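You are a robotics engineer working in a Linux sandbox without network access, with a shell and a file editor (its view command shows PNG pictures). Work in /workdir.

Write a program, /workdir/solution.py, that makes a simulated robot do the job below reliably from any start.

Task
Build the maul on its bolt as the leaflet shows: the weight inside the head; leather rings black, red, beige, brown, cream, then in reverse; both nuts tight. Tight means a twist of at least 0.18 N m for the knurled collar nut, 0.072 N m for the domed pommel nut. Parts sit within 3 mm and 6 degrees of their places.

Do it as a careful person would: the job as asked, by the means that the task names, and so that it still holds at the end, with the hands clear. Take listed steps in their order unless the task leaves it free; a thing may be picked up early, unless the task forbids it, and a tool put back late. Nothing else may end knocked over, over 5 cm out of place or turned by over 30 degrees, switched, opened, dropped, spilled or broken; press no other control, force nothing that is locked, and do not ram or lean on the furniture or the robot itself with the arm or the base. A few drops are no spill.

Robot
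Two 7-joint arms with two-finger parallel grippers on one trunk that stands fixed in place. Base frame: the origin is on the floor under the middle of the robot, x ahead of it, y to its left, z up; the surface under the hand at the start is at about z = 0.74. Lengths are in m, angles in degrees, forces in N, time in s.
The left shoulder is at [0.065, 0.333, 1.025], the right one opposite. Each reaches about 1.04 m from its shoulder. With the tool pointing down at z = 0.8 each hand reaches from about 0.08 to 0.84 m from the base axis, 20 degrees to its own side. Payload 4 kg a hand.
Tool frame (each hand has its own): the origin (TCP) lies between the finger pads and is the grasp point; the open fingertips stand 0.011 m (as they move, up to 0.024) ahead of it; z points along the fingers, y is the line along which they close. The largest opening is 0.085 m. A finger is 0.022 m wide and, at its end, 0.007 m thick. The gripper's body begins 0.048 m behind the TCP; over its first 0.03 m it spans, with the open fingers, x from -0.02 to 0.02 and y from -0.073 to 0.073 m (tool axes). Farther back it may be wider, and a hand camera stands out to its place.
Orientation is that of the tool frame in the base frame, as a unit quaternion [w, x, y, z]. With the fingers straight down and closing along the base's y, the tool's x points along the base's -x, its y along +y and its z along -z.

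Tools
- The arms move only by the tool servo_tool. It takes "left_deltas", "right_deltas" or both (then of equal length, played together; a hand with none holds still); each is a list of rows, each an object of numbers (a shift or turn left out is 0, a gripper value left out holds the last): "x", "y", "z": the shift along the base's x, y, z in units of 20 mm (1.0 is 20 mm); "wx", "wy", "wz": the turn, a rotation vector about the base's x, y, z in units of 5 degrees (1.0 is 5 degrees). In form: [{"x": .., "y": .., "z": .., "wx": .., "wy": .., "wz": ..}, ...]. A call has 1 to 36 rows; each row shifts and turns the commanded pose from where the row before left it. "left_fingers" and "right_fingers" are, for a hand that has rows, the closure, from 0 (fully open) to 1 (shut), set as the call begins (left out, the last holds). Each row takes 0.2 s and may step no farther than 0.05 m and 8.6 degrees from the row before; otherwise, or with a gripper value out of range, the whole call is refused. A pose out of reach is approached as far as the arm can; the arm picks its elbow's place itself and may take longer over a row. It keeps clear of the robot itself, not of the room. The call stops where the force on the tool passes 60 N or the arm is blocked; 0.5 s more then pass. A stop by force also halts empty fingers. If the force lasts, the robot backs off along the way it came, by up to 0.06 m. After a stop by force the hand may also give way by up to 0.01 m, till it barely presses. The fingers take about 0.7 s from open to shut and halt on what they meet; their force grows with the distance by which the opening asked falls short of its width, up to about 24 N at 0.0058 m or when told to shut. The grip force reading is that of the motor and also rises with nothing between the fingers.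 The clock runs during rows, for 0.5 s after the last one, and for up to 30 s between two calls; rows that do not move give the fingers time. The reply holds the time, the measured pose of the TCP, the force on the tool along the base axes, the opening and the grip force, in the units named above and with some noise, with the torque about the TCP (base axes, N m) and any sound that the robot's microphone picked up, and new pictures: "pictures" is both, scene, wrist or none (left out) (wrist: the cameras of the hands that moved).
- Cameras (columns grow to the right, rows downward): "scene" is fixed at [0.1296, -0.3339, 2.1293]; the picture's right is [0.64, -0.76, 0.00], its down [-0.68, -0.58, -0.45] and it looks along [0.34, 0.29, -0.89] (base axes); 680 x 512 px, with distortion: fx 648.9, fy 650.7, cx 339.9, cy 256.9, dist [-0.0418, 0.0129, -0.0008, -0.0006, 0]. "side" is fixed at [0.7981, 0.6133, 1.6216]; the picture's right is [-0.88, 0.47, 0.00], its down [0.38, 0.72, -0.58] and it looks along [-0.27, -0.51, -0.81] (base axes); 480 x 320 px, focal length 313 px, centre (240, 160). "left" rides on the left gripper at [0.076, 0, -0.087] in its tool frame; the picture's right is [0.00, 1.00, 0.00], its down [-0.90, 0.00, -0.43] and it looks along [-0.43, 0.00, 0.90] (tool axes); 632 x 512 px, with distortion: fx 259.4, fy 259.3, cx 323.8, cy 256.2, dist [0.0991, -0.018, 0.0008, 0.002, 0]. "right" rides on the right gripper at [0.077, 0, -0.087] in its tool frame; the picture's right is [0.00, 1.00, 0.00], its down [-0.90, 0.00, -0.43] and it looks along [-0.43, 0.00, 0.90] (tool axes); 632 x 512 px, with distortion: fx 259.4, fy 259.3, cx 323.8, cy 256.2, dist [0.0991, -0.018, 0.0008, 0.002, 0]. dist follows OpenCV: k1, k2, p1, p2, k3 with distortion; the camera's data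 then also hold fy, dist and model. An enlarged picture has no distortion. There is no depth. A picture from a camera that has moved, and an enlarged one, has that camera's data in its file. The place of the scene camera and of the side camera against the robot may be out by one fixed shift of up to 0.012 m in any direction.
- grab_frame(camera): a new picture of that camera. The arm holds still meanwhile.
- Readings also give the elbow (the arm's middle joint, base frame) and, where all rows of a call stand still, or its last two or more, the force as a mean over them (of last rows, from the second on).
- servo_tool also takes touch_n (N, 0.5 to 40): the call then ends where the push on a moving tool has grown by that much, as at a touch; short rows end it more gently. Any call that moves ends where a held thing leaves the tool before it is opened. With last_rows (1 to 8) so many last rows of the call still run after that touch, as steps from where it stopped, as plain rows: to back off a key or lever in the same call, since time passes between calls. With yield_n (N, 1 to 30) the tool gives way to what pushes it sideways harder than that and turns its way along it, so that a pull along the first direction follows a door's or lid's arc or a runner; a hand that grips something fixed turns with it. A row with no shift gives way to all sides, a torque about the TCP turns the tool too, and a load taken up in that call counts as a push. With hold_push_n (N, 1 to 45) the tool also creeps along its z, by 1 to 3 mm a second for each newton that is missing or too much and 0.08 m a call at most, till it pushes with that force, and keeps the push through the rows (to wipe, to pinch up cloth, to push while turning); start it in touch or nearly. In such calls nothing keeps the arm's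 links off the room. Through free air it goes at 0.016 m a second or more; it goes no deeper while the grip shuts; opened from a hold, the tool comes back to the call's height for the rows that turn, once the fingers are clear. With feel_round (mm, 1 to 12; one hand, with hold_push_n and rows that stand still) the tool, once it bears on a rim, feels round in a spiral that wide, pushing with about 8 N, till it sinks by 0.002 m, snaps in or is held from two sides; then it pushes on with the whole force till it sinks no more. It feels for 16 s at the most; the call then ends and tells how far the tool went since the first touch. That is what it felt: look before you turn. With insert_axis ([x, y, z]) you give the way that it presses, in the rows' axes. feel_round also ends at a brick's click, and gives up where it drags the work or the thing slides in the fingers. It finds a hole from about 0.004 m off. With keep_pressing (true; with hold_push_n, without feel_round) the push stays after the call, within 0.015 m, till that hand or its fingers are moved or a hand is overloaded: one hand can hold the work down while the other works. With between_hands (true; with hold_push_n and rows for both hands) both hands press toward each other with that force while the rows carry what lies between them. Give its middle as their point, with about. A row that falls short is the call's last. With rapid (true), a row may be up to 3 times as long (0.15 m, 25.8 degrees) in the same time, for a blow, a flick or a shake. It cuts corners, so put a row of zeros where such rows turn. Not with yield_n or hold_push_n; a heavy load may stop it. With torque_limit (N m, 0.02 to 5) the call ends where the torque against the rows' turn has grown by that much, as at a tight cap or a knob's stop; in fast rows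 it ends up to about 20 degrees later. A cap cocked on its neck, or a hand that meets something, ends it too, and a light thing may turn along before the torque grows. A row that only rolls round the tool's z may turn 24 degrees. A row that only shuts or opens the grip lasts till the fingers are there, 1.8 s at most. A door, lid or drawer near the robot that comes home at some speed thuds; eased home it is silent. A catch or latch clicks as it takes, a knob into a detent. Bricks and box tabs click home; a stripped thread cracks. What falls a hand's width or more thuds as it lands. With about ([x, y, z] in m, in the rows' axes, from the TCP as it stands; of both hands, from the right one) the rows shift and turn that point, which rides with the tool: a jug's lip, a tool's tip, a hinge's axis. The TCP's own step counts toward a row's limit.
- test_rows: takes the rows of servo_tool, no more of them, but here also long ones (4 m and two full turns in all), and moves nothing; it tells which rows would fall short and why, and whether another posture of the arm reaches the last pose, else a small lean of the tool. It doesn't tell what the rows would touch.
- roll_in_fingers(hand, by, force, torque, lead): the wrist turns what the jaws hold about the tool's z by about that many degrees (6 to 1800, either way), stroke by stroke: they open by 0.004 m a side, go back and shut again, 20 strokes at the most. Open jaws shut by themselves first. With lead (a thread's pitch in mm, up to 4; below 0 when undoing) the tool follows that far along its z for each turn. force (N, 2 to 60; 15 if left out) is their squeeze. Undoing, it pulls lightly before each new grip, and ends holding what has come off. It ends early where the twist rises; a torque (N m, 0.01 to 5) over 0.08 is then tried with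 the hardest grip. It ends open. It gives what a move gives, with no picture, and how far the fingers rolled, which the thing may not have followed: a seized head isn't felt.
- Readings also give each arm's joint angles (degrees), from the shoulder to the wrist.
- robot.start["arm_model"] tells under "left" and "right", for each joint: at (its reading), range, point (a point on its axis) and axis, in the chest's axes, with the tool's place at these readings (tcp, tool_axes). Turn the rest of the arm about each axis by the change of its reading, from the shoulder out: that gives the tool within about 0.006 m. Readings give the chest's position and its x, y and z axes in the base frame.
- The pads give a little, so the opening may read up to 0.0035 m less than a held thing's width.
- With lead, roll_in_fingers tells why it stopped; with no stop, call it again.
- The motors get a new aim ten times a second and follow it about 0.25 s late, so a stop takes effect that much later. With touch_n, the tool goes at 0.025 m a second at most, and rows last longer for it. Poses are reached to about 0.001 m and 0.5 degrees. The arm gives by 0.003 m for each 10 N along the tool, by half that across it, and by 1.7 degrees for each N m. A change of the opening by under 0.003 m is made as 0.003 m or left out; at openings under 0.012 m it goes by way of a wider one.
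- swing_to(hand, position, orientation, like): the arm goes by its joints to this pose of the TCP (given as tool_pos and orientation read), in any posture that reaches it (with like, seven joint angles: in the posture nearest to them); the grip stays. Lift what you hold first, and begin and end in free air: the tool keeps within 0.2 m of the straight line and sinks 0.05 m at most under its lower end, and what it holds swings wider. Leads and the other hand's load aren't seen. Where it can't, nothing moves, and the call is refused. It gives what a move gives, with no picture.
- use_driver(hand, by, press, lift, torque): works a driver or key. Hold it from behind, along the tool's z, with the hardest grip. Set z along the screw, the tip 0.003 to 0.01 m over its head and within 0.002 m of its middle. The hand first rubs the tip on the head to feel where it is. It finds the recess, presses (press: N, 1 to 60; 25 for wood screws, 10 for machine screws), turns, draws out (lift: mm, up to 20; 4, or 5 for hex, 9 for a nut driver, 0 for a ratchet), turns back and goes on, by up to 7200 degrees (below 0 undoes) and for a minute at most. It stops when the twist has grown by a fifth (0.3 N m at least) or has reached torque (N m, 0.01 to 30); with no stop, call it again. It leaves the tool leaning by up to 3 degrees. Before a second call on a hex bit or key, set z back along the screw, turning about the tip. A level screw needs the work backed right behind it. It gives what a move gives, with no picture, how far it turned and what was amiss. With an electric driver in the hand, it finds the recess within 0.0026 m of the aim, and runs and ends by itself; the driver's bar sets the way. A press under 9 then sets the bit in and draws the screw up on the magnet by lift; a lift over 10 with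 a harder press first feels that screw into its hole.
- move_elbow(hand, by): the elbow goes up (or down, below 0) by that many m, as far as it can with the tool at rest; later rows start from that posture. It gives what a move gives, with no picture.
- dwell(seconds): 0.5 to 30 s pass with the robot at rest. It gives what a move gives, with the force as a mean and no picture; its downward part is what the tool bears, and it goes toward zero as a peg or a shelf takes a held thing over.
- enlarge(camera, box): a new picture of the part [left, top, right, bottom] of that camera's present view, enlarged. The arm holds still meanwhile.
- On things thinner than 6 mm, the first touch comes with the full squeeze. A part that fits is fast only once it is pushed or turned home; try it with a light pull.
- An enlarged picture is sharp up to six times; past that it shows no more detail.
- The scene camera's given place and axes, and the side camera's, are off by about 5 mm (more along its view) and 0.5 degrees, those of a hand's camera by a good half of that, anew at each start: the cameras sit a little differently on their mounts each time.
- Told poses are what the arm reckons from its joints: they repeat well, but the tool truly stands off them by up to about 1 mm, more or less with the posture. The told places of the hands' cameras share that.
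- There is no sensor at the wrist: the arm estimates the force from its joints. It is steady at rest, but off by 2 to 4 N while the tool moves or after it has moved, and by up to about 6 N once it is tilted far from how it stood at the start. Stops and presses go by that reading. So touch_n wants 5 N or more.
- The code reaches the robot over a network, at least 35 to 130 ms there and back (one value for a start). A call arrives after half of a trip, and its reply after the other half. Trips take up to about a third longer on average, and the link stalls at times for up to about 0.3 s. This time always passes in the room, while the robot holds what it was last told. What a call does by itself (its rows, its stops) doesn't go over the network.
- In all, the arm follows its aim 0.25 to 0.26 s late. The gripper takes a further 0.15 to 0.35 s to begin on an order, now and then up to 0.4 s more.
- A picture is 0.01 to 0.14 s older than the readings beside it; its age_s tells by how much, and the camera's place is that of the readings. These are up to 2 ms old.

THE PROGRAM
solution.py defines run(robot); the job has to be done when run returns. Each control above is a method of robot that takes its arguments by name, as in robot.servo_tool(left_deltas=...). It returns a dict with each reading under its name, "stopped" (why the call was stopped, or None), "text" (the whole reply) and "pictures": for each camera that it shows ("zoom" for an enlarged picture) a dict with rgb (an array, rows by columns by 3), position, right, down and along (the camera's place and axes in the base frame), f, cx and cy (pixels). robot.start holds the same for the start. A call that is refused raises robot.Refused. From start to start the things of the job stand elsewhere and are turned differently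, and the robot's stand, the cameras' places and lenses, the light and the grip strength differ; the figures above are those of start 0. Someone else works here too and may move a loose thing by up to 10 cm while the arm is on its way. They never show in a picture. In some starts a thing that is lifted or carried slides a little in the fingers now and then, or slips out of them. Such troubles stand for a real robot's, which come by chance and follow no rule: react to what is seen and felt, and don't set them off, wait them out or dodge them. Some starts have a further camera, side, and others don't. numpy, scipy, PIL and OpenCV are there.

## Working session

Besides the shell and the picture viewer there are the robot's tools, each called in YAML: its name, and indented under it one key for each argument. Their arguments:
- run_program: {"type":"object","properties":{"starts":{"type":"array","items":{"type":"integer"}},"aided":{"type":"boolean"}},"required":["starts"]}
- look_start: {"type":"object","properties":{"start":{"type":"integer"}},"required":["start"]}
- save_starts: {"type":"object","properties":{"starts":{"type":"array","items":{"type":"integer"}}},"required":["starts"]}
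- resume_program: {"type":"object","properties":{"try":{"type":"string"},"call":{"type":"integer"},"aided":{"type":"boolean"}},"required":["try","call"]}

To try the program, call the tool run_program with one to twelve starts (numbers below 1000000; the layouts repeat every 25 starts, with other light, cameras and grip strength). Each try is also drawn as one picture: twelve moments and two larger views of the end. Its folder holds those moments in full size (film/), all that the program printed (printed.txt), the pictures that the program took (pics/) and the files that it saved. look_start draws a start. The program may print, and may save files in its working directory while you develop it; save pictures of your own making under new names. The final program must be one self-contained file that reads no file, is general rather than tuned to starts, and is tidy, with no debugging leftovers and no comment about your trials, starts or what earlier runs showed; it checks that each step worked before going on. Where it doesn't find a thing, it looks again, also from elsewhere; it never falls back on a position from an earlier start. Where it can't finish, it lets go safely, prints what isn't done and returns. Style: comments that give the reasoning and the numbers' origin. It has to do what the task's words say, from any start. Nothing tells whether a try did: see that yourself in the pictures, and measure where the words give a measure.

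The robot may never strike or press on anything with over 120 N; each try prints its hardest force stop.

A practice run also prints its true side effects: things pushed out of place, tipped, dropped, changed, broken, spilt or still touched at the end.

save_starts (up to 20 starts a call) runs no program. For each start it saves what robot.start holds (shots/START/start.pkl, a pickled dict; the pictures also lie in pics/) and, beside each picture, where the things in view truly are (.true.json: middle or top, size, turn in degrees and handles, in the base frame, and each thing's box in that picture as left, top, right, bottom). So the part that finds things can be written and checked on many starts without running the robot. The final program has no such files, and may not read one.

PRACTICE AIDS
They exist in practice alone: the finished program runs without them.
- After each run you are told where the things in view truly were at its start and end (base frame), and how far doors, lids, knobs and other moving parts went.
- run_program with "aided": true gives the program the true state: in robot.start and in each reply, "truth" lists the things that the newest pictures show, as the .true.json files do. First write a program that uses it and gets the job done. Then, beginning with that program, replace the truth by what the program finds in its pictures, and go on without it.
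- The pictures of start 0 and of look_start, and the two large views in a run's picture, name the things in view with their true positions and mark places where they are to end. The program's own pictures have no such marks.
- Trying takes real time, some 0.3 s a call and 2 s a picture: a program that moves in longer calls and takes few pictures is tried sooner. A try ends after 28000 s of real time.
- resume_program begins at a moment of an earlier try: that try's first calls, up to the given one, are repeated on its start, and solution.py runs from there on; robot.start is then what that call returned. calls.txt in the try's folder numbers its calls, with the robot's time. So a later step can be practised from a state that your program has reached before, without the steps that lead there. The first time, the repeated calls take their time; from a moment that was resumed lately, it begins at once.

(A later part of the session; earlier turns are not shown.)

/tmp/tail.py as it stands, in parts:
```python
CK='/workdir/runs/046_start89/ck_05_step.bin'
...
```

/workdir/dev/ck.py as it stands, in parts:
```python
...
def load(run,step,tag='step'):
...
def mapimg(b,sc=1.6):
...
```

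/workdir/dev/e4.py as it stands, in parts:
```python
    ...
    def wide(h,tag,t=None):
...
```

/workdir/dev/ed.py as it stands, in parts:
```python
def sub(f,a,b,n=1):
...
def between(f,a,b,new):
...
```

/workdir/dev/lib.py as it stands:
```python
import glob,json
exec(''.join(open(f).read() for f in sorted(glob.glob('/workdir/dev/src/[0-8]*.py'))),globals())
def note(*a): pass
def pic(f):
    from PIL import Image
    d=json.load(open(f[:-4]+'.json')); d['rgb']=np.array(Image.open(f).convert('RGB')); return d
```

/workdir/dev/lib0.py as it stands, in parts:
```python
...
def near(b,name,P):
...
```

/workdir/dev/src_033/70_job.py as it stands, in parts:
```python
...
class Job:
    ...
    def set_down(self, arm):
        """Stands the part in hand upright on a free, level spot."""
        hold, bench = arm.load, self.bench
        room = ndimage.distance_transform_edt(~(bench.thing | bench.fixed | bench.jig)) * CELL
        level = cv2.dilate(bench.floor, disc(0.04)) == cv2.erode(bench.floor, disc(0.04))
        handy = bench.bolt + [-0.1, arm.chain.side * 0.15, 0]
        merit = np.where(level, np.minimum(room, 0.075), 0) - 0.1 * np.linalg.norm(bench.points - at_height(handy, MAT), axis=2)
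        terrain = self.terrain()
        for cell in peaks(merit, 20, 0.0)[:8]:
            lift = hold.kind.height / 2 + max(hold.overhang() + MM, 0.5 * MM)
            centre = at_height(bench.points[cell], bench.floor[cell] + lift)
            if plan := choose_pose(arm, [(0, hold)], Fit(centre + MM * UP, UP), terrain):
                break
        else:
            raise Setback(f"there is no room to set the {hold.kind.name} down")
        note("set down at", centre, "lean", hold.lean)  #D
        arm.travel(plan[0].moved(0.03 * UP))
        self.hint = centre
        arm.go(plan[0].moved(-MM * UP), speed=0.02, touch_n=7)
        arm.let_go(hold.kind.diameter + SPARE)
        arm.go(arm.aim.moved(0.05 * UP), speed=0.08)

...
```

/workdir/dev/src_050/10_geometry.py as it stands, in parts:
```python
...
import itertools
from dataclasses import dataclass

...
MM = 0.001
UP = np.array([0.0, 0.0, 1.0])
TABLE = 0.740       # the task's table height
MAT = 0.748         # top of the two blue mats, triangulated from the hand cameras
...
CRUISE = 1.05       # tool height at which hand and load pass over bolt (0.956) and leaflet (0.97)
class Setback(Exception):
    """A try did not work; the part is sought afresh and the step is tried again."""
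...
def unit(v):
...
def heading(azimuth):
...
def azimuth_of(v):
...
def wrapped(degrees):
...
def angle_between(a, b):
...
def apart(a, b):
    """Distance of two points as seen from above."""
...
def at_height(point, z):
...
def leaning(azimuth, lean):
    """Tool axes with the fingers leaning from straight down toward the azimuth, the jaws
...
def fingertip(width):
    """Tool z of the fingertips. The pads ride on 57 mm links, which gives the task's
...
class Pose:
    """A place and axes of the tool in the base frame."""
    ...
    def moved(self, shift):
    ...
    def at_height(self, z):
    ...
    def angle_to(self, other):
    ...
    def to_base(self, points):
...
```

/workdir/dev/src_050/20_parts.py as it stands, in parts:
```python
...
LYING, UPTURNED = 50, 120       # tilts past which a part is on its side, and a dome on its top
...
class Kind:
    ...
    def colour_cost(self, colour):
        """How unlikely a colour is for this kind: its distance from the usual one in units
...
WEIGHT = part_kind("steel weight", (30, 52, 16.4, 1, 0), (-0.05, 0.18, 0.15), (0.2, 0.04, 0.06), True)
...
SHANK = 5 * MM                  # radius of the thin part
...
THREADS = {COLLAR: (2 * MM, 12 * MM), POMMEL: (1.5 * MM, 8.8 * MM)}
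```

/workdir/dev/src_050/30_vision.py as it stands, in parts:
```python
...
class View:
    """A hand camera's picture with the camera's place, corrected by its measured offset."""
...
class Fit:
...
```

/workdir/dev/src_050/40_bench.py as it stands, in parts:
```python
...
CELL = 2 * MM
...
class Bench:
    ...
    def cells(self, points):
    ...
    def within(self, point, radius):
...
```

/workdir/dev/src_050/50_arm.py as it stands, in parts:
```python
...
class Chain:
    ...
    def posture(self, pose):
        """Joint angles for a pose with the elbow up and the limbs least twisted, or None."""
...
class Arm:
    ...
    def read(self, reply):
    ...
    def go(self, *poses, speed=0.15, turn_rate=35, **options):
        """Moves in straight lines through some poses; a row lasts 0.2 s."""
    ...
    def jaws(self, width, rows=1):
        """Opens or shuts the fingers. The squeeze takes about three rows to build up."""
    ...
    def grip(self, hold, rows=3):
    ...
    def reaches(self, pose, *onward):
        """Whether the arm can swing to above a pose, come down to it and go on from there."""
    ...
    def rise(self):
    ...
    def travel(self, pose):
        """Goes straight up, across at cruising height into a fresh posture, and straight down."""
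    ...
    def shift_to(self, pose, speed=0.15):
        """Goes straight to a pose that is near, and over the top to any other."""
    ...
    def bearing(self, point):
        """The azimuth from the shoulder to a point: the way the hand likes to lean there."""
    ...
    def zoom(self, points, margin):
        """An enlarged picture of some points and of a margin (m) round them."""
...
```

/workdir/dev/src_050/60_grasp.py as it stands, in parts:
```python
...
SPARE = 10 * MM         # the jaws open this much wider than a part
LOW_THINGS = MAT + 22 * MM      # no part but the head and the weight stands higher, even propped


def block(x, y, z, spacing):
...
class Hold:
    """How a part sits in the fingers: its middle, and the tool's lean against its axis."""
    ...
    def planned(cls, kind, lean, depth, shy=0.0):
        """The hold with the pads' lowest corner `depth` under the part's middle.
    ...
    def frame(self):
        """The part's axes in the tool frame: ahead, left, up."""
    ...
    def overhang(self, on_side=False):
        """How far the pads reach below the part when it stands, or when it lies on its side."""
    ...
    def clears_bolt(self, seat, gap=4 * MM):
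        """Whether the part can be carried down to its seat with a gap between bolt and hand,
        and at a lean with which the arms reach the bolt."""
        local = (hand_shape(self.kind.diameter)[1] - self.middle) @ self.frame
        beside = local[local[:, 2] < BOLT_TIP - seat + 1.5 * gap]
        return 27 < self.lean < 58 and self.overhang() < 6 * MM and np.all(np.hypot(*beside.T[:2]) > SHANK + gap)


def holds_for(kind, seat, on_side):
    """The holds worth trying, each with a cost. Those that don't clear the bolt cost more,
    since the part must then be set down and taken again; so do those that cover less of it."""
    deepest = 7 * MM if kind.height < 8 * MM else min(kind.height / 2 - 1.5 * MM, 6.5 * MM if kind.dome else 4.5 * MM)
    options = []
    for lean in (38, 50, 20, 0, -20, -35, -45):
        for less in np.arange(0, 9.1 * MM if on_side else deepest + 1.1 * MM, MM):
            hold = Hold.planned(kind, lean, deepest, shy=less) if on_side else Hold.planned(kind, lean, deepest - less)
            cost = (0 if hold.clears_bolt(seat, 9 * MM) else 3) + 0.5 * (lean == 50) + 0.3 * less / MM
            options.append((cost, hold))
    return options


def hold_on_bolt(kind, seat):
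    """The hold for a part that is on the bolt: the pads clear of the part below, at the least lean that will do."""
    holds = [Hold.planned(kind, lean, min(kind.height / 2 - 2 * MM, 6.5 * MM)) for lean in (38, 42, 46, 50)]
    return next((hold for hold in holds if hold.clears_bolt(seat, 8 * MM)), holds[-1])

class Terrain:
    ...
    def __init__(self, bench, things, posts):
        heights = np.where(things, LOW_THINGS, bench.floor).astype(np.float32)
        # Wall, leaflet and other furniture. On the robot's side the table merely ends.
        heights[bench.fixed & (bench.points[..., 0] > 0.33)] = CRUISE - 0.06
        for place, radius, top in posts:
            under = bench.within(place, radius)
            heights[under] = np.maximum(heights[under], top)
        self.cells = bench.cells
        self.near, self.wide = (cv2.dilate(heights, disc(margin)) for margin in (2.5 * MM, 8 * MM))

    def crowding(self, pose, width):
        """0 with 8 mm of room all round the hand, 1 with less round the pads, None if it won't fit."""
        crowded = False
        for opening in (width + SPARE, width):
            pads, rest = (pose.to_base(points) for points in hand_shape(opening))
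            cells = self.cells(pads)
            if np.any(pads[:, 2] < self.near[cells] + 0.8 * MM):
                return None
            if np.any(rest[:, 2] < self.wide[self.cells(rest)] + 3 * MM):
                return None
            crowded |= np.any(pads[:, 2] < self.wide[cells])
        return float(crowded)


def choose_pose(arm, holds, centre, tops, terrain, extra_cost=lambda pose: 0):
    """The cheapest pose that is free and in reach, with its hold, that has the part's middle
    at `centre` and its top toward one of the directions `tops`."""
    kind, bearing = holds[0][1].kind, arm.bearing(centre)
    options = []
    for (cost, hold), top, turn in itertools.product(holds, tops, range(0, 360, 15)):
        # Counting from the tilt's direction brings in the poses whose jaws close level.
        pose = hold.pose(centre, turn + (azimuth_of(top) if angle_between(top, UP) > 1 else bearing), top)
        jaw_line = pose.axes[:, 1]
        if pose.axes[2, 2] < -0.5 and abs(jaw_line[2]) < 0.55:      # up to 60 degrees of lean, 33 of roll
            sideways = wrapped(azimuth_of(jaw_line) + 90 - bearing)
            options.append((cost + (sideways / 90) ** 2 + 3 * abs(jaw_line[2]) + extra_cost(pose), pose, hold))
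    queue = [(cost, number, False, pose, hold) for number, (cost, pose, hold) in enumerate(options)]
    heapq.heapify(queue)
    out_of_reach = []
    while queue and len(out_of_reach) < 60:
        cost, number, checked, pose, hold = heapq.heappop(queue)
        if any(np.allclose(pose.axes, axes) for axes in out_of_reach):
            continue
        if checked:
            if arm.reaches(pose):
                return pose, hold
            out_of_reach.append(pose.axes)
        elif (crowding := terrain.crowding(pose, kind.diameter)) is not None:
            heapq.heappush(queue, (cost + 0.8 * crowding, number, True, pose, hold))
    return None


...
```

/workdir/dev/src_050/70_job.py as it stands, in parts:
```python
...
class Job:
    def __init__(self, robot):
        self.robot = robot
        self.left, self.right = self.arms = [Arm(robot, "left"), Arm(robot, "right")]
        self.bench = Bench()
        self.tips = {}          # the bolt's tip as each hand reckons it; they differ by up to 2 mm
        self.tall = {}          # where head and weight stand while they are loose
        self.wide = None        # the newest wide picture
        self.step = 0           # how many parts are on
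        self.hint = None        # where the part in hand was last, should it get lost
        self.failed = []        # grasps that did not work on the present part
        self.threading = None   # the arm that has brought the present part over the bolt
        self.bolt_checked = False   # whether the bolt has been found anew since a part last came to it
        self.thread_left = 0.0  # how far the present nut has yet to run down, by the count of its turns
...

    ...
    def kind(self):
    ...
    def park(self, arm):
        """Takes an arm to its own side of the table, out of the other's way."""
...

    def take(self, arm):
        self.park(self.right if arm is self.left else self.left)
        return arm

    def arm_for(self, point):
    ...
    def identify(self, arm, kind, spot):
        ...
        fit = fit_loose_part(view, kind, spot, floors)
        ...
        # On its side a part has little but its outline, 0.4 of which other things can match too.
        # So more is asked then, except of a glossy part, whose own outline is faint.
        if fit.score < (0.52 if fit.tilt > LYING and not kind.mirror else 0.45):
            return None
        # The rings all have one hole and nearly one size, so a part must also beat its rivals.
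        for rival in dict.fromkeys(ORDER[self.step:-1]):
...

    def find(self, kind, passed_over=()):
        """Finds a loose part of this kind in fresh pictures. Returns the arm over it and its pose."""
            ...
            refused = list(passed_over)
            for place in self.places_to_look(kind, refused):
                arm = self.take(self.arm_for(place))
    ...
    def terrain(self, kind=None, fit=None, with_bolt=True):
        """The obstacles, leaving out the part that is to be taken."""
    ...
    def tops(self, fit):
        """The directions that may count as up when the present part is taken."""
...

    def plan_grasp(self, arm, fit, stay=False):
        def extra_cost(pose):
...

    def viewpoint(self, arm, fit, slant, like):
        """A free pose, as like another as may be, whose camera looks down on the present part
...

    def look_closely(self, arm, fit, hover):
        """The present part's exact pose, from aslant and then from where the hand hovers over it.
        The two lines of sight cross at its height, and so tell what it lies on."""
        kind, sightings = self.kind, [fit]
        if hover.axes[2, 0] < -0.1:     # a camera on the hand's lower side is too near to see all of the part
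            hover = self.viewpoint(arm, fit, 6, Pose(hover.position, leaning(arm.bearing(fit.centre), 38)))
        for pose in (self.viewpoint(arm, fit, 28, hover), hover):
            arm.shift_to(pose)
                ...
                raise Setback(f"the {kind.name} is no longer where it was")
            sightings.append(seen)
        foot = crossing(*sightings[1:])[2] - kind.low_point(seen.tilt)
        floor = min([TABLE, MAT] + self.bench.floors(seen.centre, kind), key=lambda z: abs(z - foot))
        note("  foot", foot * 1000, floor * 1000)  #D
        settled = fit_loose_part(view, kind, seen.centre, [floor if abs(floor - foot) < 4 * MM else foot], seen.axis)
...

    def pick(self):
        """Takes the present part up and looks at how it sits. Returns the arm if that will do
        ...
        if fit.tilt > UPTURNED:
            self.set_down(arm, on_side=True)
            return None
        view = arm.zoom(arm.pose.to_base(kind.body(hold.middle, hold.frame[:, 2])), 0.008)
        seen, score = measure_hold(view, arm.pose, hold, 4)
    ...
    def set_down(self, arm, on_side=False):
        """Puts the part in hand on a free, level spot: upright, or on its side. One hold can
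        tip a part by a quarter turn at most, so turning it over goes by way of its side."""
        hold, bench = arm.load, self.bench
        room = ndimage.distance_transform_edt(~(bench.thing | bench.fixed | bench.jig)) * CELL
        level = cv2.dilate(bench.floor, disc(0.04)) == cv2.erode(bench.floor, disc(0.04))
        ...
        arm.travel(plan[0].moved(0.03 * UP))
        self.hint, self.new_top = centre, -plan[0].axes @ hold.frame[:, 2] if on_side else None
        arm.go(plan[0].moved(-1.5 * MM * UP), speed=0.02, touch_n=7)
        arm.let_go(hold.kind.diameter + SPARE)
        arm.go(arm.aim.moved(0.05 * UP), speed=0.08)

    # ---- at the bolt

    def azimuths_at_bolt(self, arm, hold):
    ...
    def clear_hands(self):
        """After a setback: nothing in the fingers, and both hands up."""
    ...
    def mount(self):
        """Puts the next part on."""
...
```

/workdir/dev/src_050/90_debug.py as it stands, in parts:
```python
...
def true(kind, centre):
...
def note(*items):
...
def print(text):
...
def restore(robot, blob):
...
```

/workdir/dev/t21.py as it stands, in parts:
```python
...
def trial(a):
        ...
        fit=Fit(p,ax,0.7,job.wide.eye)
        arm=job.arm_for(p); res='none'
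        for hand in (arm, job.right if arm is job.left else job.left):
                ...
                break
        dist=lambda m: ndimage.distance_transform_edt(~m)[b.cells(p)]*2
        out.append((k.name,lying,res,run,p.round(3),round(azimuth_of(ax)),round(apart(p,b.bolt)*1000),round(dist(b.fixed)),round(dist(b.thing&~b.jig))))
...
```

```bash
cd /workdir/dev; cat > t22.py <<'E'
from ck import *
import re,sys
cases=[('044_start53',15,(0.71,-0.138)),('044_start53',16,(0.76,-0.082)),('044_start55',3,(0.785,-0.035)),('044_start55',3,(0.765,-0.13)),('044_start59',3,(0.71,0.045)),('044_start59',15,(0.706,0.074)),('044_start60',3,(0.722,-0.056)),('044_start60',16,(0.71,-0.103)),('044_start62',8,(0.733,-0.042)),('044_start64',3,(0.756,-0.215)),('044_start64',15,(0.795,-0.171))]
for run,step,p in cases:
    job=load(run,step); b=job.bench;k=job.kind
    p=at_height(p,TABLE+k.height/2); job.wide.eye=p+[0,0,.38]; fit=Fit(p,UP,.7,job.wide.eye)
    T=job.terrain(k,fit)
    deepest = 7 * MM if k.height < 8 * MM else min(k.height / 2 - 1.5 * MM, 6.5 * MM if k.dome else 4.5 * MM)
    free=[]
    for lean in (58,50,38,28,20,10,0,-10,-20,-35,-45,-55):
        for az in range(-180,180,8):
            for less in np.arange(0,deepest+.0011,MM):
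                h=Hold.planned(k,lean,deepest-less); pose=h.pose(p,az)
                if T.crowding(pose,k.diameter) is not None: free.append((lean,az,pose)); break
    low=[];full=[]
    for lean,az,pose in free:
        for arm in job.arms:
            if arm.reaches(pose): full.append((arm.hand[0],lean,az))
            elif arm.chain.posture(pose.moved(.055*UP)) is not None: low.append((arm.hand[0],lean,az))
    print(run,k.name,'bolt',b.bolt[:2].round(3),p[:2],'free',len(free),'full',full[:6],'low',len(low),low[::max(1,len(low)//6)])
E
time OMP_NUM_THREADS=1 python3 t22.py
```

```text
044_start53 butt washer bolt [ 0.626 -0.121] [ 0.71  -0.138] free 0 full [] low 0 []
044_start53 pommel nut bolt [ 0.626 -0.121] [ 0.76  -0.082] free 0 full [] low 0 []
044_start55 brass plate bolt [ 0.674 -0.12 ] [ 0.785 -0.035] free 0 full [] low 0 []
044_start55 brass plate bolt [ 0.674 -0.12 ] [ 0.765 -0.13 ] free 0 full [] low 0 []
044_start59 brass plate bolt [0.623 0.031] [0.71  0.045] free 0 full [] low 0 []
044_start59 butt washer bolt [0.623 0.031] [0.706 0.074] free 0 full [] low 0 []
044_start60 brass plate bolt [ 0.623 -0.071] [ 0.722 -0.056] free 0 full [] low 0 []
044_start60 pommel nut bolt [ 0.623 -0.071] [ 0.71  -0.103] free 1 full [('r', 58, 60)] low 0 []
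044_start62 brown ring bolt [ 0.623 -0.021] [ 0.733 -0.042] free 1 full [('r', -20, -148)] low 1 [('l', -20, -148)]
044_start64 brass plate bolt [ 0.674 -0.168] [ 0.756 -0.215] free 2 full [] low 0 []
044_start64 butt washer bolt [ 0.674 -0.168] [ 0.795 -0.171] free 0 full [] low 0 []
real	0m16.092s
user	0m15.720s
sys	0m0.145s
```

```bash
cd /workdir; python3 dev/mont.py view/m.png 2 1.0 start0/pics/000_side.png runs/051_start2477/pics/740_left.png; python3 - <<'E'
import json,glob
for f in sorted(glob.glob('/workdir/shots/0/*.true.json')+glob.glob('/workdir/shots/0/pics/*.true.json'))[:1]:
    d=json.load(open(f)); print(f); print([t['name'] for t in (d if isinstance(d,list) else d.get('things',[]))])
E
```

```text
/workdir/shots/0/pics/000_left.true.json
['brass head plate', 'nylon head', 'brass head plate', 'steel weight', 'black leather ring', 'red leather ring', 'beige leather ring', 'brown leather ring', 'cream leather ring', 'cream leather ring', 'brown leather ring', 'beige leather ring', 'red leather ring', 'black leather ring', 'butt washer', 'knurled collar nut']
```

View /workdir/view/m.png

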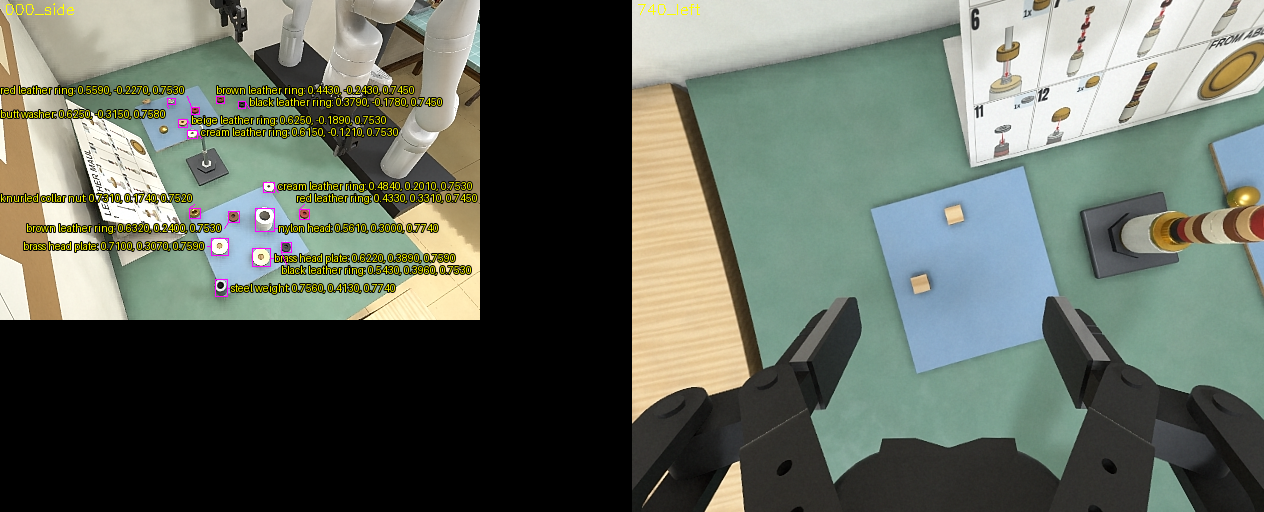

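```bash
cd /workdir/dev; cat > t23.py <<'E'
from lib import *
import glob
from scipy.optimize import least_squares
def rays(v,px):
    K=np.array([[v.focal[0],0,v.middle[0]],[0,v.focal[1],v.middle[1]],[0,0,1]])
    u=cv2.undistortPoints(px.reshape(-1,1,2).astype(np.float64),K,np.array(v.lens) if v.lens is not None else None).reshape(-1,2)
    return unit(np.c_[u,np.ones(len(u))]@v.axes)
sift=cv2.SIFT_create()
for run in ['051_start2477','051_start6215','050_start1300','050_start3708','050_start4511','050_start5813','050_start7021','050_start8322','050_start9114','046_start51','046_start54','046_start57']:
    fs=sorted([f for f in glob.glob(f'/workdir/runs/{run}/pics/*_left.png')+glob.glob(f'/workdir/runs/{run}/pics/*_right.png')],key=lambda f:int(f.split('/')[-1].split('_')[0]))[2:22]
    P=[]
    D=[]
    for f in fs:
        p=pic(f); v=View(p); g=cv2.resize(cv2.cvtColor(p['rgb'],cv2.COLOR_RGB2GRAY),None,fx=2,fy=2); m=np.zeros_like(g); m[:460]=255
        k,d=sift.detectAndCompute(g,m)
        if d is not None and len(k)>30: D.append((v,np.array([x.pt for x in k])/2-.25,d))
    for (v1,k1,d1),(v2,k2,d2) in itertools.combinations(D,2):
        if not 0.04<np.linalg.norm(v1.eye-v2.eye)<0.3: continue
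        ms=[a for a,b in cv2.BFMatcher().knnMatch(d1,d2,k=2) if a.distance<0.65*b.distance]
        if len(ms)<5: continue
        r1=rays(v1,k1[[m.queryIdx for m in ms]]); r2=rays(v2,k2[[m.trainIdx for m in ms]])
        for a,b in zip(r1,r2):
            t=np.linalg.lstsq(np.c_[a,-b],v2.eye-v1.eye,rcond=None)[0]
            x1,x2=v1.eye+t[0]*a,v2.eye+t[1]*b
            if np.linalg.norm(x1-x2)<0.004 and angle_between(a,b)>6 and x1[0]>0.74 and 0.775<x1[2]<1.1 and x1[0]<1.1: P.append((x1+x2)/2)
    P=np.array(P)
    s=least_squares(lambda c:P[:,0]-c[0]-c[1]*P[:,1]-c[2]*(P[:,2]-.74),[0.8,0,0.4],loss='cauchy',f_scale=0.004)
    ok=abs(s.fun)<0.006
    print(run,len(P),ok.sum(),'foot x %.3f yaw %.1f lean %.1f'%(s.x[0],np.degrees(s.x[1]),np.degrees(np.arctan(s.x[2]))),'y',np.percentile(P[ok,1],[0.5,99.5]).round(3),'ztop',P[ok,2].max().round(3))
E
time OMP_NUM_THREADS=2 python3 t23.py
```

```text
051_start2477 714 629 foot x 0.785 yaw 0.1 lean 30.1 y [-0.222  0.136] ztop 0.905
051_start6215 412 371 foot x 0.830 yaw -0.1 lean 29.9 y [-0.283  0.08 ] ztop 0.929
050_start1300 610 574 foot x 0.784 yaw -0.9 lean 29.9 y [-0.148  0.213] ztop 0.911
050_start3708 593 556 foot x 0.786 yaw 0.3 lean 30.4 y [-0.183  0.185] ztop 0.907
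050_start4511 635 554 foot x 0.786 yaw 1.0 lean 29.4 y [-0.29   0.081] ztop 0.916
050_start5813 691 660 foot x 0.783 yaw 0.3 lean 29.6 y [-0.23  0.13] ztop 0.899
050_start7021 776 683 foot x 0.785 yaw 0.4 lean 30.1 y [-0.282  0.079] ztop 0.912
050_start8322 1315 1245 foot x 0.781 yaw 1.3 lean 30.0 y [-0.168  0.187] ztop 0.909
050_start9114 591 522 foot x 0.827 yaw -1.2 lean 30.1 y [-0.347  0.013] ztop 0.925
046_start51 1627 1554 foot x 0.783 yaw -0.6 lean 29.2 y [-0.129  0.234] ztop 0.926
046_start54 1524 1429 foot x 0.882 yaw 0.8 lean 29.9 y [-0.249  0.112] ztop 0.901
046_start57 837 762 foot x 0.783 yaw 0.1 lean 29.7 y [-0.183  0.181] ztop 0.924
real	1m3.069s
user	0m55.043s
sys	0m15.857s
```

```bash
cd /workdir/dev; cat > t24.py <<'E'
from ck import *
ims=[]
for run,step in (('044_start53',15),('044_start55',3),('044_start59',3),('044_start64',3)):
    b=load(run,step).bench
    im=mapimg(b,1.0); h=im.shape[0]//2
    ims.append(im[h:])
cv2.imwrite('/workdir/view/m.png',np.vstack([np.hstack(ims[:2]),np.hstack(ims[2:])])[...,::-1])
E
python3 t24.py
```

```text
(no output)
```

View /workdir/view/m.png

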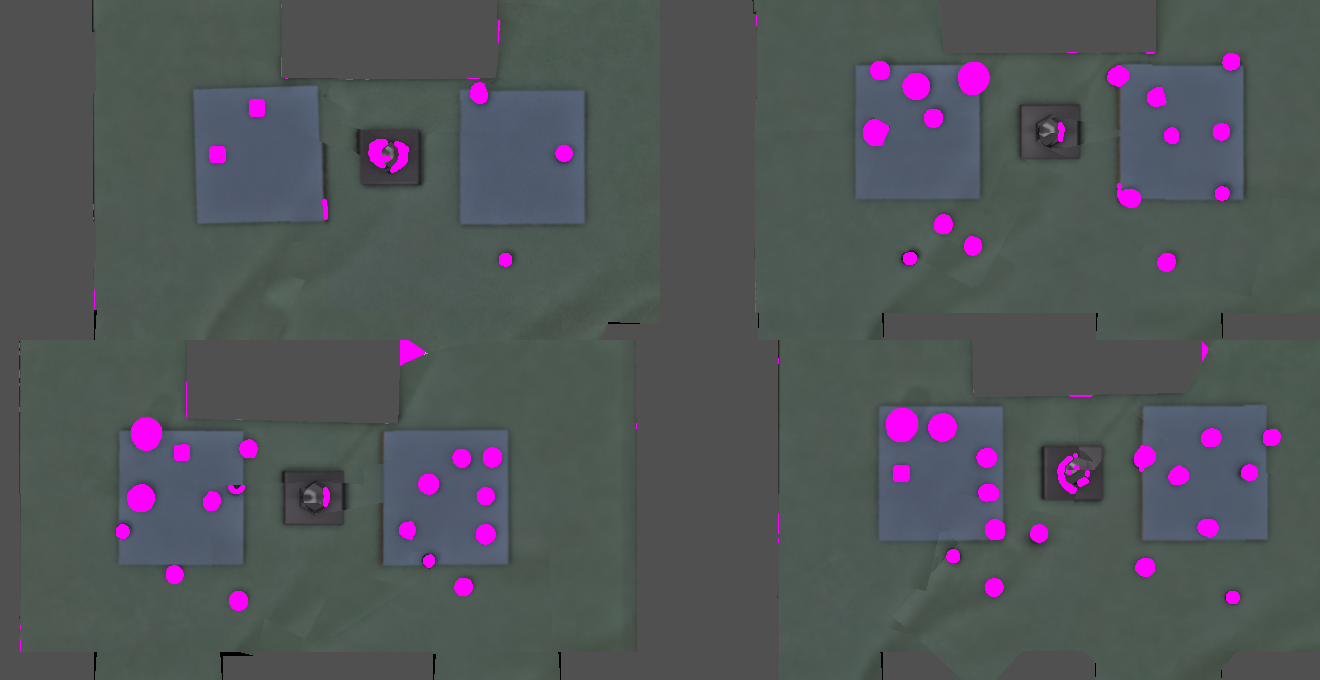

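```bash
cd /workdir/dev; cat ed.py; python3 - <<'E'
from ed import *
sub('60_grasp.py','''        # Wall, leaflet and other furniture. On the robot's side the table merely ends.
        heights[bench.fixed & (bench.points[..., 0] > 0.33)] = CRUISE - 0.06
''','''        # Wall, leaflet and other furniture. On the robot's side the table merely ends.
        upright = bench.fixed & (bench.points[..., 0] > 0.33)
        heights[upright] = CRUISE - 0.06
        # The leaflet stands just behind the jig and leans back by 30 degrees, as triangulated.
        slope = LOW_THINGS + np.cumsum(upright, axis=0) * CELL / np.tan(np.radians(30))
        heights = np.minimum(heights, np.where(bench.within(bench.bolt, 0.33), slope, np.inf)).astype(np.float32)
''')
sub('60_grasp.py','''heights = np.where(things, LOW_THINGS, bench.floor).astype(np.float32)''','''heights = np.where(things, LOW_THINGS, bench.floor)''')
sub('60_grasp.py','''            options.append((cost, hold))
    return options
''','''            options.append((cost, hold))
    if on_side:
        # Where no hand can lean along the part, it is taken from above and carried to where one can.
        for lean, past_axis in itertools.product((90, 110, 70), (8 * MM, 5 * MM, 3 * MM)):
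            middle = np.array([0, 0, fingertip(kind.diameter) - past_axis])
            options.append((7 - 0.3 * past_axis / MM, Hold(kind, middle, lean)))
    return options
''')
E
time OMP_NUM_THREADS=1 python3 t21.py "[(1,1),(2,1),(3,0),(8,0),(15,0),(16,0),(16,1)]"
```

```text
def sub(f,a,b,n=1):
    f='/workdir/dev/src/'+f; s=open(f).read(); assert s.count(a)>=1,(f,a); open(f,'w').write(s.replace(a,b) if n==0 else s.replace(a,b,n))
def between(f,a,b,new):
    f='/workdir/dev/src/'+f; s=open(f).read(); i=s.index(a); j=s.index(b,i+1) if b else len(s); open(f,'w').write(s[:i]+new+s[j:])
('steel weight', 1) {'direct': 72, 'regrasp': 14, 'straddle': 20, 'none': 14}
('nylon head', 1) {'direct': 57, 'regrasp': 43, 'none': 7, 'straddle': 13}
('brass plate', 0) {'direct': 106, 'regrasp': 4, 'none': 10}
('brown ring', 0) {'direct': 115, 'regrasp': 2, 'none': 3}
('butt washer', 0) {'regrasp': 2, 'direct': 116, 'none': 2}
('pommel nut', 0) {'none': 4, 'direct': 116}
('pommel nut', 1) {'straddle': 51, 'direct': 41, 'regrasp': 21, 'none': 7}
butt washer 0 none 044_start53 [ 0.71  -0.138  0.742] 0 85 72 72
pommel nut 0 none 044_start53 [ 0.76  -0.082  0.749] 0 140 22 20
nylon head 1 none 044_start55 [ 0.747 -0.021  0.766] 106 124 86 36
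nylon head 1 none 044_start55 [ 0.77  -0.038  0.766] 96 127 64 58
brass plate 0 none 044_start55 [ 0.765 -0.13   0.743] 0 92 70 70
brass plate 0 none 044_start55 [ 0.759 -0.126  0.743] 0 85 76 76
pommel nut 1 none 044_start55 [ 0.951 -0.523  0.755] -18 488 88 88
pommel nut 1 none 044_start55 [ 0.878 -0.486  0.755] -111 418 154 154
nylon head 1 none 044_start59 [0.819 0.329 0.766] -123 357 39 39
brass plate 0 none 044_start59 [0.71  0.045 0.743] 0 88 67 67
butt washer 0 none 044_start59 [0.706 0.074 0.742] 0 93 70 70
pommel nut 1 none 044_start59 [ 0.719 -0.014  0.755] -160 106 55 54
pommel nut 1 none 044_start59 [ 0.619 -0.272  0.763] -19 303 207 24
steel weight 1 none 044_start60 [0.622 0.164 0.763] -115 234 162 28
brass plate 0 none 044_start60 [ 0.718 -0.103  0.743] 0 100 64 64
brass plate 0 none 044_start60 [ 0.722 -0.056  0.743] 0 100 60 60
pommel nut 0 none 044_start60 [ 0.71  -0.103  0.749] 0 92 70 70
steel weight 1 none 044_start62 [ 0.741 -0.096  0.755] -71 139 40 38
nylon head 1 none 044_start62 [0.759 0.476 0.766] -179 515 92 34
steel weight 1 none 044_start64 [ 0.793 -0.114  0.755] -80 131 34 34
brass plate 0 none 044_start64 [ 0.781 -0.143  0.743] 0 110 46 46
brass plate 0 none 044_start64 [ 0.756 -0.215  0.743] 0 95 74 71
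steel weight 1 none 044_start69 [0.633 0.126 0.763] -148 196 152 16
nylon head 1 none 044_start69 [0.84  0.178 0.766] -165 328 36 36
brown ring 0 none 044_start69 [ 0.7   -0.01   0.745] 0 96 86 86
pommel nut 1 none 044_start69 [ 0.802 -0.307  0.755] 55 296 24 24
steel weight 1 none 044_start70 [ 0.752 -0.048  0.755] -119 146 30 30
nylon head 1 none 044_start74 [0.856 0.265 0.766] -97 451 136 42
pommel nut 0 none 044_start74 [ 0.767 -0.174  0.749] 0 152 18 18
pommel nut 1 none 044_start74 [ 0.767 -0.265  0.755] 120 202 18 22
nylon head 1 none 046_start51 [0.811 0.456 0.766] 132 465 166 47
steel weight 1 none 046_start54 [0.883 0.195 0.755] 72 307 70 38
steel weight 1 none 046_start54 [0.766 0.167 0.763] -126 239 128 31
steel weight 1 none 046_start54 [ 0.8   -0.08   0.755] -92 76 80 80
steel weight 1 none 046_start54 [ 0.854 -0.046  0.755] 96 131 28 28
pommel nut 0 none 046_start54 [ 0.799 -0.136  0.749] 0 100 78 78
pommel nut 1 none 046_start54 [ 0.799 -0.136  0.755] -40 100 78 78
brass plate 0 none 046_start56 [0.613 0.194 0.751] 0 214 170 25
brown ring 0 none 046_start57 [0.759 0.007 0.745] 0 137 24 24
steel weight 1 none 046_start66 [ 0.713 -0.107  0.755] -144 111 70 70
brass plate 0 none 046_start66 [ 0.717 -0.132  0.743] 0 101 68 68
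steel weight 1 none 046_start72 [0.668 0.301 0.763] 51 323 157 24
brass plate 0 none 046_start72 [ 0.72  -0.053  0.743] 0 101 64 64
brown ring 0 none 046_start72 [0.706 0.021 0.745] 0 90 80 80
steel weight 1 none 046_start73 [0.777 0.052 0.755] -174 103 58 58
real	5m26.968s
user	10m29.705s
sys	0m2.389s
```

```bash
cd /workdir/dev; python3 - <<'E'
from ed import *
sub('10_geometry.py','from dataclasses import dataclass','from dataclasses import dataclass, replace')
sub('60_grasp.py','''LOW_THINGS = MAT + 22 * MM      # no part but the head and the weight stands higher, even propped
''','''LOW_THINGS = MAT + 22 * MM      # no part but the head and the weight stands higher, even propped
STEEPEST = 58           # the most lean with which the arms reach the bolt and stand a part on the table
''')
sub('60_grasp.py','''        return 27 < self.lean < 58 and self.overhang() < 6 * MM and np.all(np.hypot(*beside.T[:2]) > SHANK + gap)
''','''        return 27 < self.lean < STEEPEST and self.overhang() < 6 * MM and np.all(np.hypot(*beside.T[:2]) > SHANK + gap)
''')
sub('60_grasp.py','''    queue = [(cost, number, False, pose, hold) for number, (cost, pose, hold) in enumerate(options)]
''','''    queue = [(cost, number, False, pose, hold) for number, (cost, pose, hold) in enumerate(options) if cost < np.inf]
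''')
sub('60_grasp.py','''    def crowding(self, pose, width):''','''    def lets_slide(self, body, shift):
        """Whether a body can slide that way without meeting a step. It may be touching one
        to begin with, so the map's blur is taken off its size."""
        middle = body.mean(axis=0)
        core = body - 7 * MM * unit(body - middle)
        swept = np.vstack([core + share * shift for share in np.linspace(0.2, 1.2, 11)])
        return np.all(self.near[self.cells(swept)] < body[:, 2].min() + 4 * MM)

    def crowding(self, pose, width):''')
sub('70_job.py','''        self.failed = []        # grasps that did not work on the present part
''','''        self.failed = []        # the part's place and the hand's pose in each vain try to take it
''')
sub('70_job.py','''    def take(self, arm):
        self.park(self.right if arm is self.left else self.left)
        return arm
''','''    def other(self, arm):
        return self.right if arm is self.left else self.left

    def take(self, arm):
        self.park(self.other(arm))
        return arm
''')
sub('70_job.py','''        # So more is asked then, except of a glossy part, whose own outline is faint.
        if fit.score < (0.52 if fit.tilt > LYING and not kind.mirror else 0.45):
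            return None
''','''        # So more is asked then, except of the glossy weight, whose own outline is faint.
        # More is also asked of a thing whose colour is past a cost of 5, as the parts' hardly ever is.
        needed = 0.52 if fit.tilt > LYING and kind is not WEIGHT else 0.45
        if fit.score < needed + 0.04 * max(kind.colour_cost(colour) - 5, 0):
            return None
''')
between('70_job.py','    def find(self, kind, passed_over=()):','            for place in self.places_to_look','''    def find(self, kind, doubted=()):
        """Finds a loose part of this kind in fresh pictures. Returns the arm over it and its pose."""
        # A second round sees everything from elsewhere, and takes in the doubted spots too.
        for short, refused in ((0.09, list(doubted)), (0.03, [])):
''')
between('70_job.py','    def plan_grasp(self, arm, fit, stay=False):','    def viewpoint(','''    def plan_grasp(self, arm, fit, terrain, stay=False):
        def extra_cost(pose):
            again = sum(apart(pose.position, old.position) < 0.03 and pose.angle_to(old) < 20 for _, old in self.failed)
            return 1.5 * again + (2 if stay and pose.angle_to(arm.aim) > 10 else 0)

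        holds = holds_for(self.kind, self.seat, LYING <= fit.tilt <= UPTURNED)
        if fit.tilt > UPTURNED:     # from less lean, laying it on its side would take the camera to the table
            holds = [(cost + 3 * (hold.lean != 50), hold) for cost, hold in holds]
        return choose_pose(arm, holds, fit.centre, self.tops(fit), terrain, extra_cost)

    def first_plan(self, arm, fit, terrain):
        """The arm that can take a part, this one for choice, and its hand's pose; None if neither can."""
        for hand in (arm, self.other(arm)):
            if plan := self.plan_grasp(hand, fit, terrain):
                return hand, plan[0]
        return None

''')
between('70_job.py','    def look_closely(','        for pose in (self.viewpoint(arm, fit, 28, hover), hover):','''    def look_closely(self, arm, fit, hover):
        """The present part's exact pose, from aslant and then from where the hand hovers over it,
        if that is known. The two lines of sight cross at its height, and so tell what it lies on."""
        kind, sightings = self.kind, [fit]
        if hover is None or hover.axes[2, 0] < -0.1:    # a camera on the hand's lower side would be too near
            hover = self.viewpoint(arm, fit, 6, Pose(fit.centre, leaning(arm.bearing(fit.centre), 38)))
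''')
sub('70_job.py','''            sightings.append(seen)
''','''            sightings.append(seen)
        if max(sighting.score for sighting in sightings[1:]) < 0.52:    # a part reaches 0.58 from here, a block 0.47
            raise Setback(f"what looked like the {kind.name} is something else")
''')
between('70_job.py','    def pick(self):','        view = arm.zoom(arm.pose.to_base(kind.body(hold.middle','''    def drag_out(self, arm, fit):
        """Draws a part that the open hand can't get round to where it can, with the shut fingertips
        on its top. A part on its side is drawn lengthwise, since it would roll out from under them."""
        terrain, body = self.terrain(self.kind, fit), self.kind.body(fit.centre, fit.axis)
        top = at_height(fit.centre, body[:, 2].max())
        tips = [(0, Hold.planned(replace(self.kind, diameter=0), lean, 0)) for lean in (38, 50, 20)]
        ways = azimuth_of(fit.axis) + np.arange(0, 360, 180 if LYING <= fit.tilt <= UPTURNED else 15)
        for distance, way, hand in itertools.product((0.04, 0.07), ways, (arm, self.other(arm))):
            shift = distance * heading(way)

            def extra_cost(pose):
                blocked = any(terrain.crowding(pose.moved(share * shift), 0) is None for share in (0.33, 0.67, 1))
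                return np.inf if blocked else 0

            if (terrain.lets_slide(body, shift)
                    and self.first_plan(arm, Fit(fit.centre + shift, fit.axis), terrain)
                    and (plan := choose_pose(hand, tips, top, [UP], terrain, extra_cost))
                    and hand.reaches(plan[0].moved(shift))):
                note("drag", hand.hand, distance, way, plan[1].lean)  #D
                self.take(hand).rise()
                hand.jaws(0)
                hand.travel(plan[0].moved(0.02 * UP))
                hand.go(plan[0].moved(-0.012 * UP), speed=0.012, touch_n=6)
                hand.go(hand.aim.moved(shift), speed=0.025, hold_push_n=7, insert_axis=[0, 0, -1])
                hand.aim, self.hint = hand.pose, fit.centre + shift
                return True
        return False

    def lift(self):
        """Finds the present part and takes it off the table. Returns the arm, and how the part lay."""
        kind = self.kind
        # What three tries have failed on may be something else, so the fourth looks elsewhere first.
        arm, fit = self.find(kind, [place for place, _ in self.failed] if len(self.failed) % 4 == 3 else [])
        self.hint = fit.centre
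        # One picture leaves a part's height open by a mat's thickness, so no plan is no reason to give up yet.
        arm, pose = self.first_plan(arm, fit, self.terrain(kind, fit)) or (arm, None)
        try:
            self.take(arm).jaws(kind.diameter + SPARE)
            fit = self.look_closely(arm, fit, pose and pose.moved(0.055 * UP))
            note("final", fit.centre * 1000, fit.tilt, fit.score, true(kind, fit.centre))  #D
            if not (plan := self.plan_grasp(arm, fit, self.terrain(kind, fit), stay=True)):
                self.drag_out(arm, fit)
                raise Setback(f"there was no room round the {kind.name}")
            pose, hold = plan
            note("grasp", arm.hand, "az", wrapped(azimuth_of(pose.axes[:, 1]) + 90 - arm.bearing(fit.centre)), "lean", hold.lean, "roll", pose.axes[2, 1], "overhang", hold.overhang() * 1000)  #D
            arm.shift_to(pose.moved(0.045 * UP), speed=0.06)
            free = arm.go(arm.aim.moved(-0.045 * UP), speed=0.025, touch_n=9)
            if not free and arm.pose.position[2] > pose.position[2] + 1.5 * MM:
                raise Setback(f"the fingers met something beside the {kind.name}")
            arm.grip(hold)
            self.tall.pop(kind, None)
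            arm.go(arm.aim.moved(0.05 * UP), speed=0.06)
        except Setback:
            self.failed.append((fit.centre, pose or arm.aim))
            raise
        self.failed = []
        return arm, fit

    def pick(self):
        """Takes the present part up and looks at how it sits. Returns the arm if that will do
        for the bolt; else the part is set down so that it can be taken better."""
        arm, fit = self.lift()
        kind, hold = self.kind, arm.load
        if fit.tilt > UPTURNED or hold.lean > STEEPEST:
            top = self.set_down(arm, on_side=True)
            self.new_top = None if self.new_top is None else top
            return None
        self.new_top = None
''')
sub('70_job.py','''        """Puts the part in hand on a free, level spot: upright, or on its side. One hold can
        tip a part by a quarter turn at most, so turning it over goes by way of its side."""
        hold, bench = arm.load, self.bench
''','''        """Puts the part in hand on a free, level spot, and returns the way that its top then faces.
        One hold can tip a part by a quarter turn at most, so turning it over goes by way of its side."""
        hold, bench = arm.load, self.bench
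        on_side = on_side or hold.lean > STEEPEST
''')
sub('70_job.py','''        self.hint, self.new_top = centre, -plan[0].axes @ hold.frame[:, 2] if on_side else None
''','''        self.hint = centre
''')
sub('70_job.py','''        arm.go(arm.aim.moved(0.05 * UP), speed=0.08)

''','''        arm.go(arm.aim.moved(0.05 * UP), speed=0.08)
        return plan[0].axes @ hold.frame[:, 2]

''')
sub('70_job.py','''            self.set_down(arm, on_side=True)
        elif kind in THREADS and not''','''            self.new_top = -self.set_down(arm, on_side=True)
        elif kind in THREADS and not''')
E
./build.sh; sed -n '/def find(self/,/raise Unfinished/p' src/70_job.py
python3 - <<'E'
s=open('/workdir/dev/t21.py').read()
a=s.index("        arm=job.arm_for(p); res='none'"); b=s.index("        dist=lambda m")
s=s[:a]+'''        arm=job.arm_for(p); res='ok'
        t0=time.time()
        if not job.first_plan(arm,fit,job.terrain(k,fit)):
            try:
                job.viewpoint(arm,fit,28,job.viewpoint(arm,fit,6,Pose(p,leaning(arm.bearing(p),38))))
            except Setback: res='noview'
            else:
                class Done(Exception): pass
                def stop(a): raise Done
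                job.take=stop
                try: job.drag_out(arm,fit); res='none'
                except Done: res='drag'
            if time.time()-t0>25: print('slow',time.time()-t0,res)
'''+s[b:]
open('/workdir/dev/t25.py','w').write(s.replace('Pool(4)','Pool(2)'))
E
time OMP_NUM_THREADS=1 timeout 570 python3 t25.py "[(1,1),(2,1),(3,0),(8,0),(16,0)]"
```

```text
1847 ../solution.py
    def find(self, kind, doubted=()):
        """Finds a loose part of this kind in fresh pictures. Returns the arm over it and its pose."""
        # A second round sees everything from elsewhere, and takes in the doubted spots too.
        for short, refused in ((0.09, list(doubted)), (0.03, [])):
            for place in self.places_to_look(kind, refused):
                arm = self.take(self.arm_for(place))
                self.look_at(arm, place, short)
                likeliest = away_from(self.bench.sightings(kind, self.hint), refused)[:3]
                in_view = [spot for spot in likeliest
                           if apart(spot, self.wide.eye) < 0.19 and self.bench.fresh[self.bench.cells(spot)]]
                for spot in in_view[:2]:
                    if (fit := self.identify(arm, kind, spot)) is not None:
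                        if kind in (HEAD, WEIGHT):
                            self.tall[kind] = fit
                        return arm, fit
                    refused.append(spot)
        raise Unfinished(f"no {kind.name} is to be found")
('steel weight', 1) {'ok': 106, 'drag': 9, 'none': 5}
('nylon head', 1) {'ok': 113, 'drag': 5, 'none': 2}
('brass plate', 0) {'ok': 110, 'drag': 10}
('brown ring', 0) {'ok': 117, 'drag': 3}
('pommel nut', 0) {'drag': 4, 'ok': 116}
nylon head 1 none 044_start59 [0.819 0.329 0.766] -123 357 39 39
nylon head 1 none 044_start69 [0.84  0.178 0.766] -165 328 36 36
steel weight 1 none 046_start54 [0.883 0.195 0.755] 72 307 70 38
steel weight 1 none 046_start54 [ 0.854 -0.046  0.755] 96 131 28 28
steel weight 1 none 046_start72 [0.668 0.301 0.763] 51 323 157 24
steel weight 1 none 046_start73 [0.777 0.052 0.755] -174 103 58 58
steel weight 1 none 046_start89 [ 0.8   -0.139  0.755] -89 129 32 32
real	3m26.211s
user	6m19.772s
sys	0m1.451s
```

```bash
cd /workdir/dev; python3 - <<'E'
from ed import *
sub('70_job.py','''                hand.aim, self.hint = hand.pose, fit.centre + shift
                return True
        return False
''','''                hand.aim, self.hint = hand.pose, fit.centre + shift
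                hand.rise()
                return
''')
E
cat > x10.py <<'E'

def run(robot):
    job, extra = restore(robot, open(CK, "rb").read())
    for a in job.arms: a.read(robot.start); a.aim = a.pose
    try:
        job.clear_hands()
        job.mount()
    except Unfinished as e: print(str(e))
E
./res.sh 051_start6215 1 x10.py
```

```text
1857 ../solution.py
call 77 118.5 s servo_tool
```

resume_program:
  try: "050_start6215"
  call: 96

```text
start 6215: the program ran to its end; ended at 294 s after 69 calls; force stops 0; side effects: none; picture: runs/052_start6215/film.png
truly, at the start (base frame, m): brass head plate middle [0.675, 0.225, 0.759], turned -90.0 degrees; nylon head middle [0.824, 0.269, 0.771], turned 159.0 degrees; brass head plate middle [0.765, 0.145, 0.759], turned -90.0 degrees; steel weight middle [0.722, -0.015, 0.755], turned -176.0 degrees; black leather ring middle [0.416, -0.304, 0.745], turned -130.0 degrees; red leather ring middle [0.598, 0.032, 0.753], turned -101.0 degrees; beige leather ring middle [0.788, -0.296, 0.753], turned 89.0 degrees; brown leather ring middle [0.787, 0.054, 0.753], turned -91.0 degrees; cream leather ring middle [0.678, -0.427, 0.753], turned 144.0 degrees; cream leather ring middle [0.46, 0.085, 0.745], turned -175.0 degrees; brown leather ring middle [0.48, -0.258, 0.745], turned -31.0 degrees; beige leather ring middle [0.623, -0.279, 0.753], turned -30.0 degrees; red leather ring middle [0.408, -0.396, 0.745], turned 165.0 degrees; black leather ring middle [0.579, 0.139, 0.753], turned -118.0 degrees; butt washer middle [0.682, -0.484, 0.758], turned -90.0 degrees; knurled collar nut middle [0.646, 0.152, 0.754], turned -86.0 degrees
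truly, at the end (base frame, m): brass head plate middle [0.676, -0.121, 0.767], turned -117.0 degrees; nylon head middle [0.824, 0.269, 0.771], turned 159.0 degrees; brass head plate middle [0.765, 0.145, 0.759], turned -90.0 degrees; steel weight middle [0.676, -0.121, 0.796], turned -145.0 degrees; black leather ring middle [0.416, -0.304, 0.745], turned -130.0 degrees; red leather ring middle [0.598, 0.032, 0.753], turned -101.0 degrees; beige leather ring middle [0.788, -0.296, 0.753], turned 89.0 degrees; brown leather ring middle [0.787, 0.054, 0.753], turned -91.0 degrees; cream leather ring middle [0.678, -0.427, 0.753], turned 144.0 degrees; cream leather ring middle [0.46, 0.085, 0.745], turned -175.0 degrees; brown leather ring middle [0.48, -0.258, 0.745], turned -31.0 degrees; beige leather ring middle [0.623, -0.279, 0.753], turned -30.0 degrees; red leather ring middle [0.408, -0.396, 0.745], turned 165.0 degrees; black leather ring middle [0.579, 0.139, 0.753], turned -118.0 degrees; butt washer middle [0.682, -0.484, 0.758], turned -90.0 degrees; knurled collar nut middle [0.646, 0.152, 0.754], turned -86.0 degrees
```

```bash
cd /workdir/runs; d=$(ls -dt */ | head -1); echo $d; cut -c1-150 $d/log.txt | head -60
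```

```text
052_start6215/
identify steel weight [772.4 -37.6 755.9] 87.3 0.548  colour [-12.1 19.1 14.5]
closer [772.4 -36.9 755.6] 86.5 0.65 
closer [773.4 -37.0 754.6] 89.7 0.642 
  foot 738.5 740.0
final [773.4 -37.0 754.6] 89.8 0.648 
Trying again: there was no room round the steel weight.
identify steel weight [772.9 -37.9 754.5] 89.5 0.548  colour [-11.4 18.8 14.3]
closer [773.2 -37.7 755.1] 89.9 0.578 
closer [773.3 -36.9 755.5] 89.9 0.491 
  foot 739.5 740.0
final [773.3 -37.0 755.2] 89.6 0.501 
grasp right az 9.84 lean 110 roll 0.259 overhang -4.38
set down at [0.544 -0.188 0.755] lean 110 side True
identify steel weight [540.1 -187.6 756.3] 87.2 0.329  colour [-10.2 17.9 15.3]
identify steel weight [541.3 -187.6 754.9] 89.6 0.454  colour [-7.8 18.0 16.0]
closer [540.3 -189.4 754.7] 89.3 0.551 
closer [540.2 -186.8 755.0] 87.1 0.544 
  foot 735.3 740.0
final [540.8 -186.1 751.3] 88.6 0.539 
grasp right az 64.5 lean 50 roll -3.23e-16 overhang -17.9
in hand [-0.949 0.068 0.772] 45.7 0.474 w 0.03 
line up [-2.6 -0.0 1.1] 51.2 0.816 tip [-0.2 -0.5 0.0] 0.76
  lowered 976.5 short 0 F [1.9 -1.4 1.5] 
  lowered 869.0 short 0 F [2.1 -1.2 0.6] 
  lowered 861.0 short 0 F [2.7 -1.5 2.4] 
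   miss [-0.0 0.9 1.8] 14 0.025
  lowered 796.7 short 0 F [0.1 1.0 3.5] 
on bolt [0.823 -0.903 0.776] 0.575 
```

```bash
cd /workdir; ls runs/052_start6215/pics | grep png | sort -n | tr '\n' ' '; diff <(cat dev/src/[0-9]*.py) solution.py | head -20
```

```text
123_left.png 124_zoom.png 129_zoom.png 131_zoom.png 137_left.png 138_zoom.png 144_zoom.png 149_zoom.png 165_right.png 166_zoom.png 167_zoom.png 172_zoom.png 177_zoom.png 185_zoom.png 190_zoom.png 200_zoom.png 1847a1848,1857
> 
> CK='/workdir/runs/051_start6215/ck_01_step.bin'
> 
> def run(robot):
>     job, extra = restore(robot, open(CK, "rb").read())
>     for a in job.arms: a.read(robot.start); a.aim = a.pose
>     try:
>         job.clear_hands()
>         job.mount()
>     except Unfinished as e: print(str(e))
```

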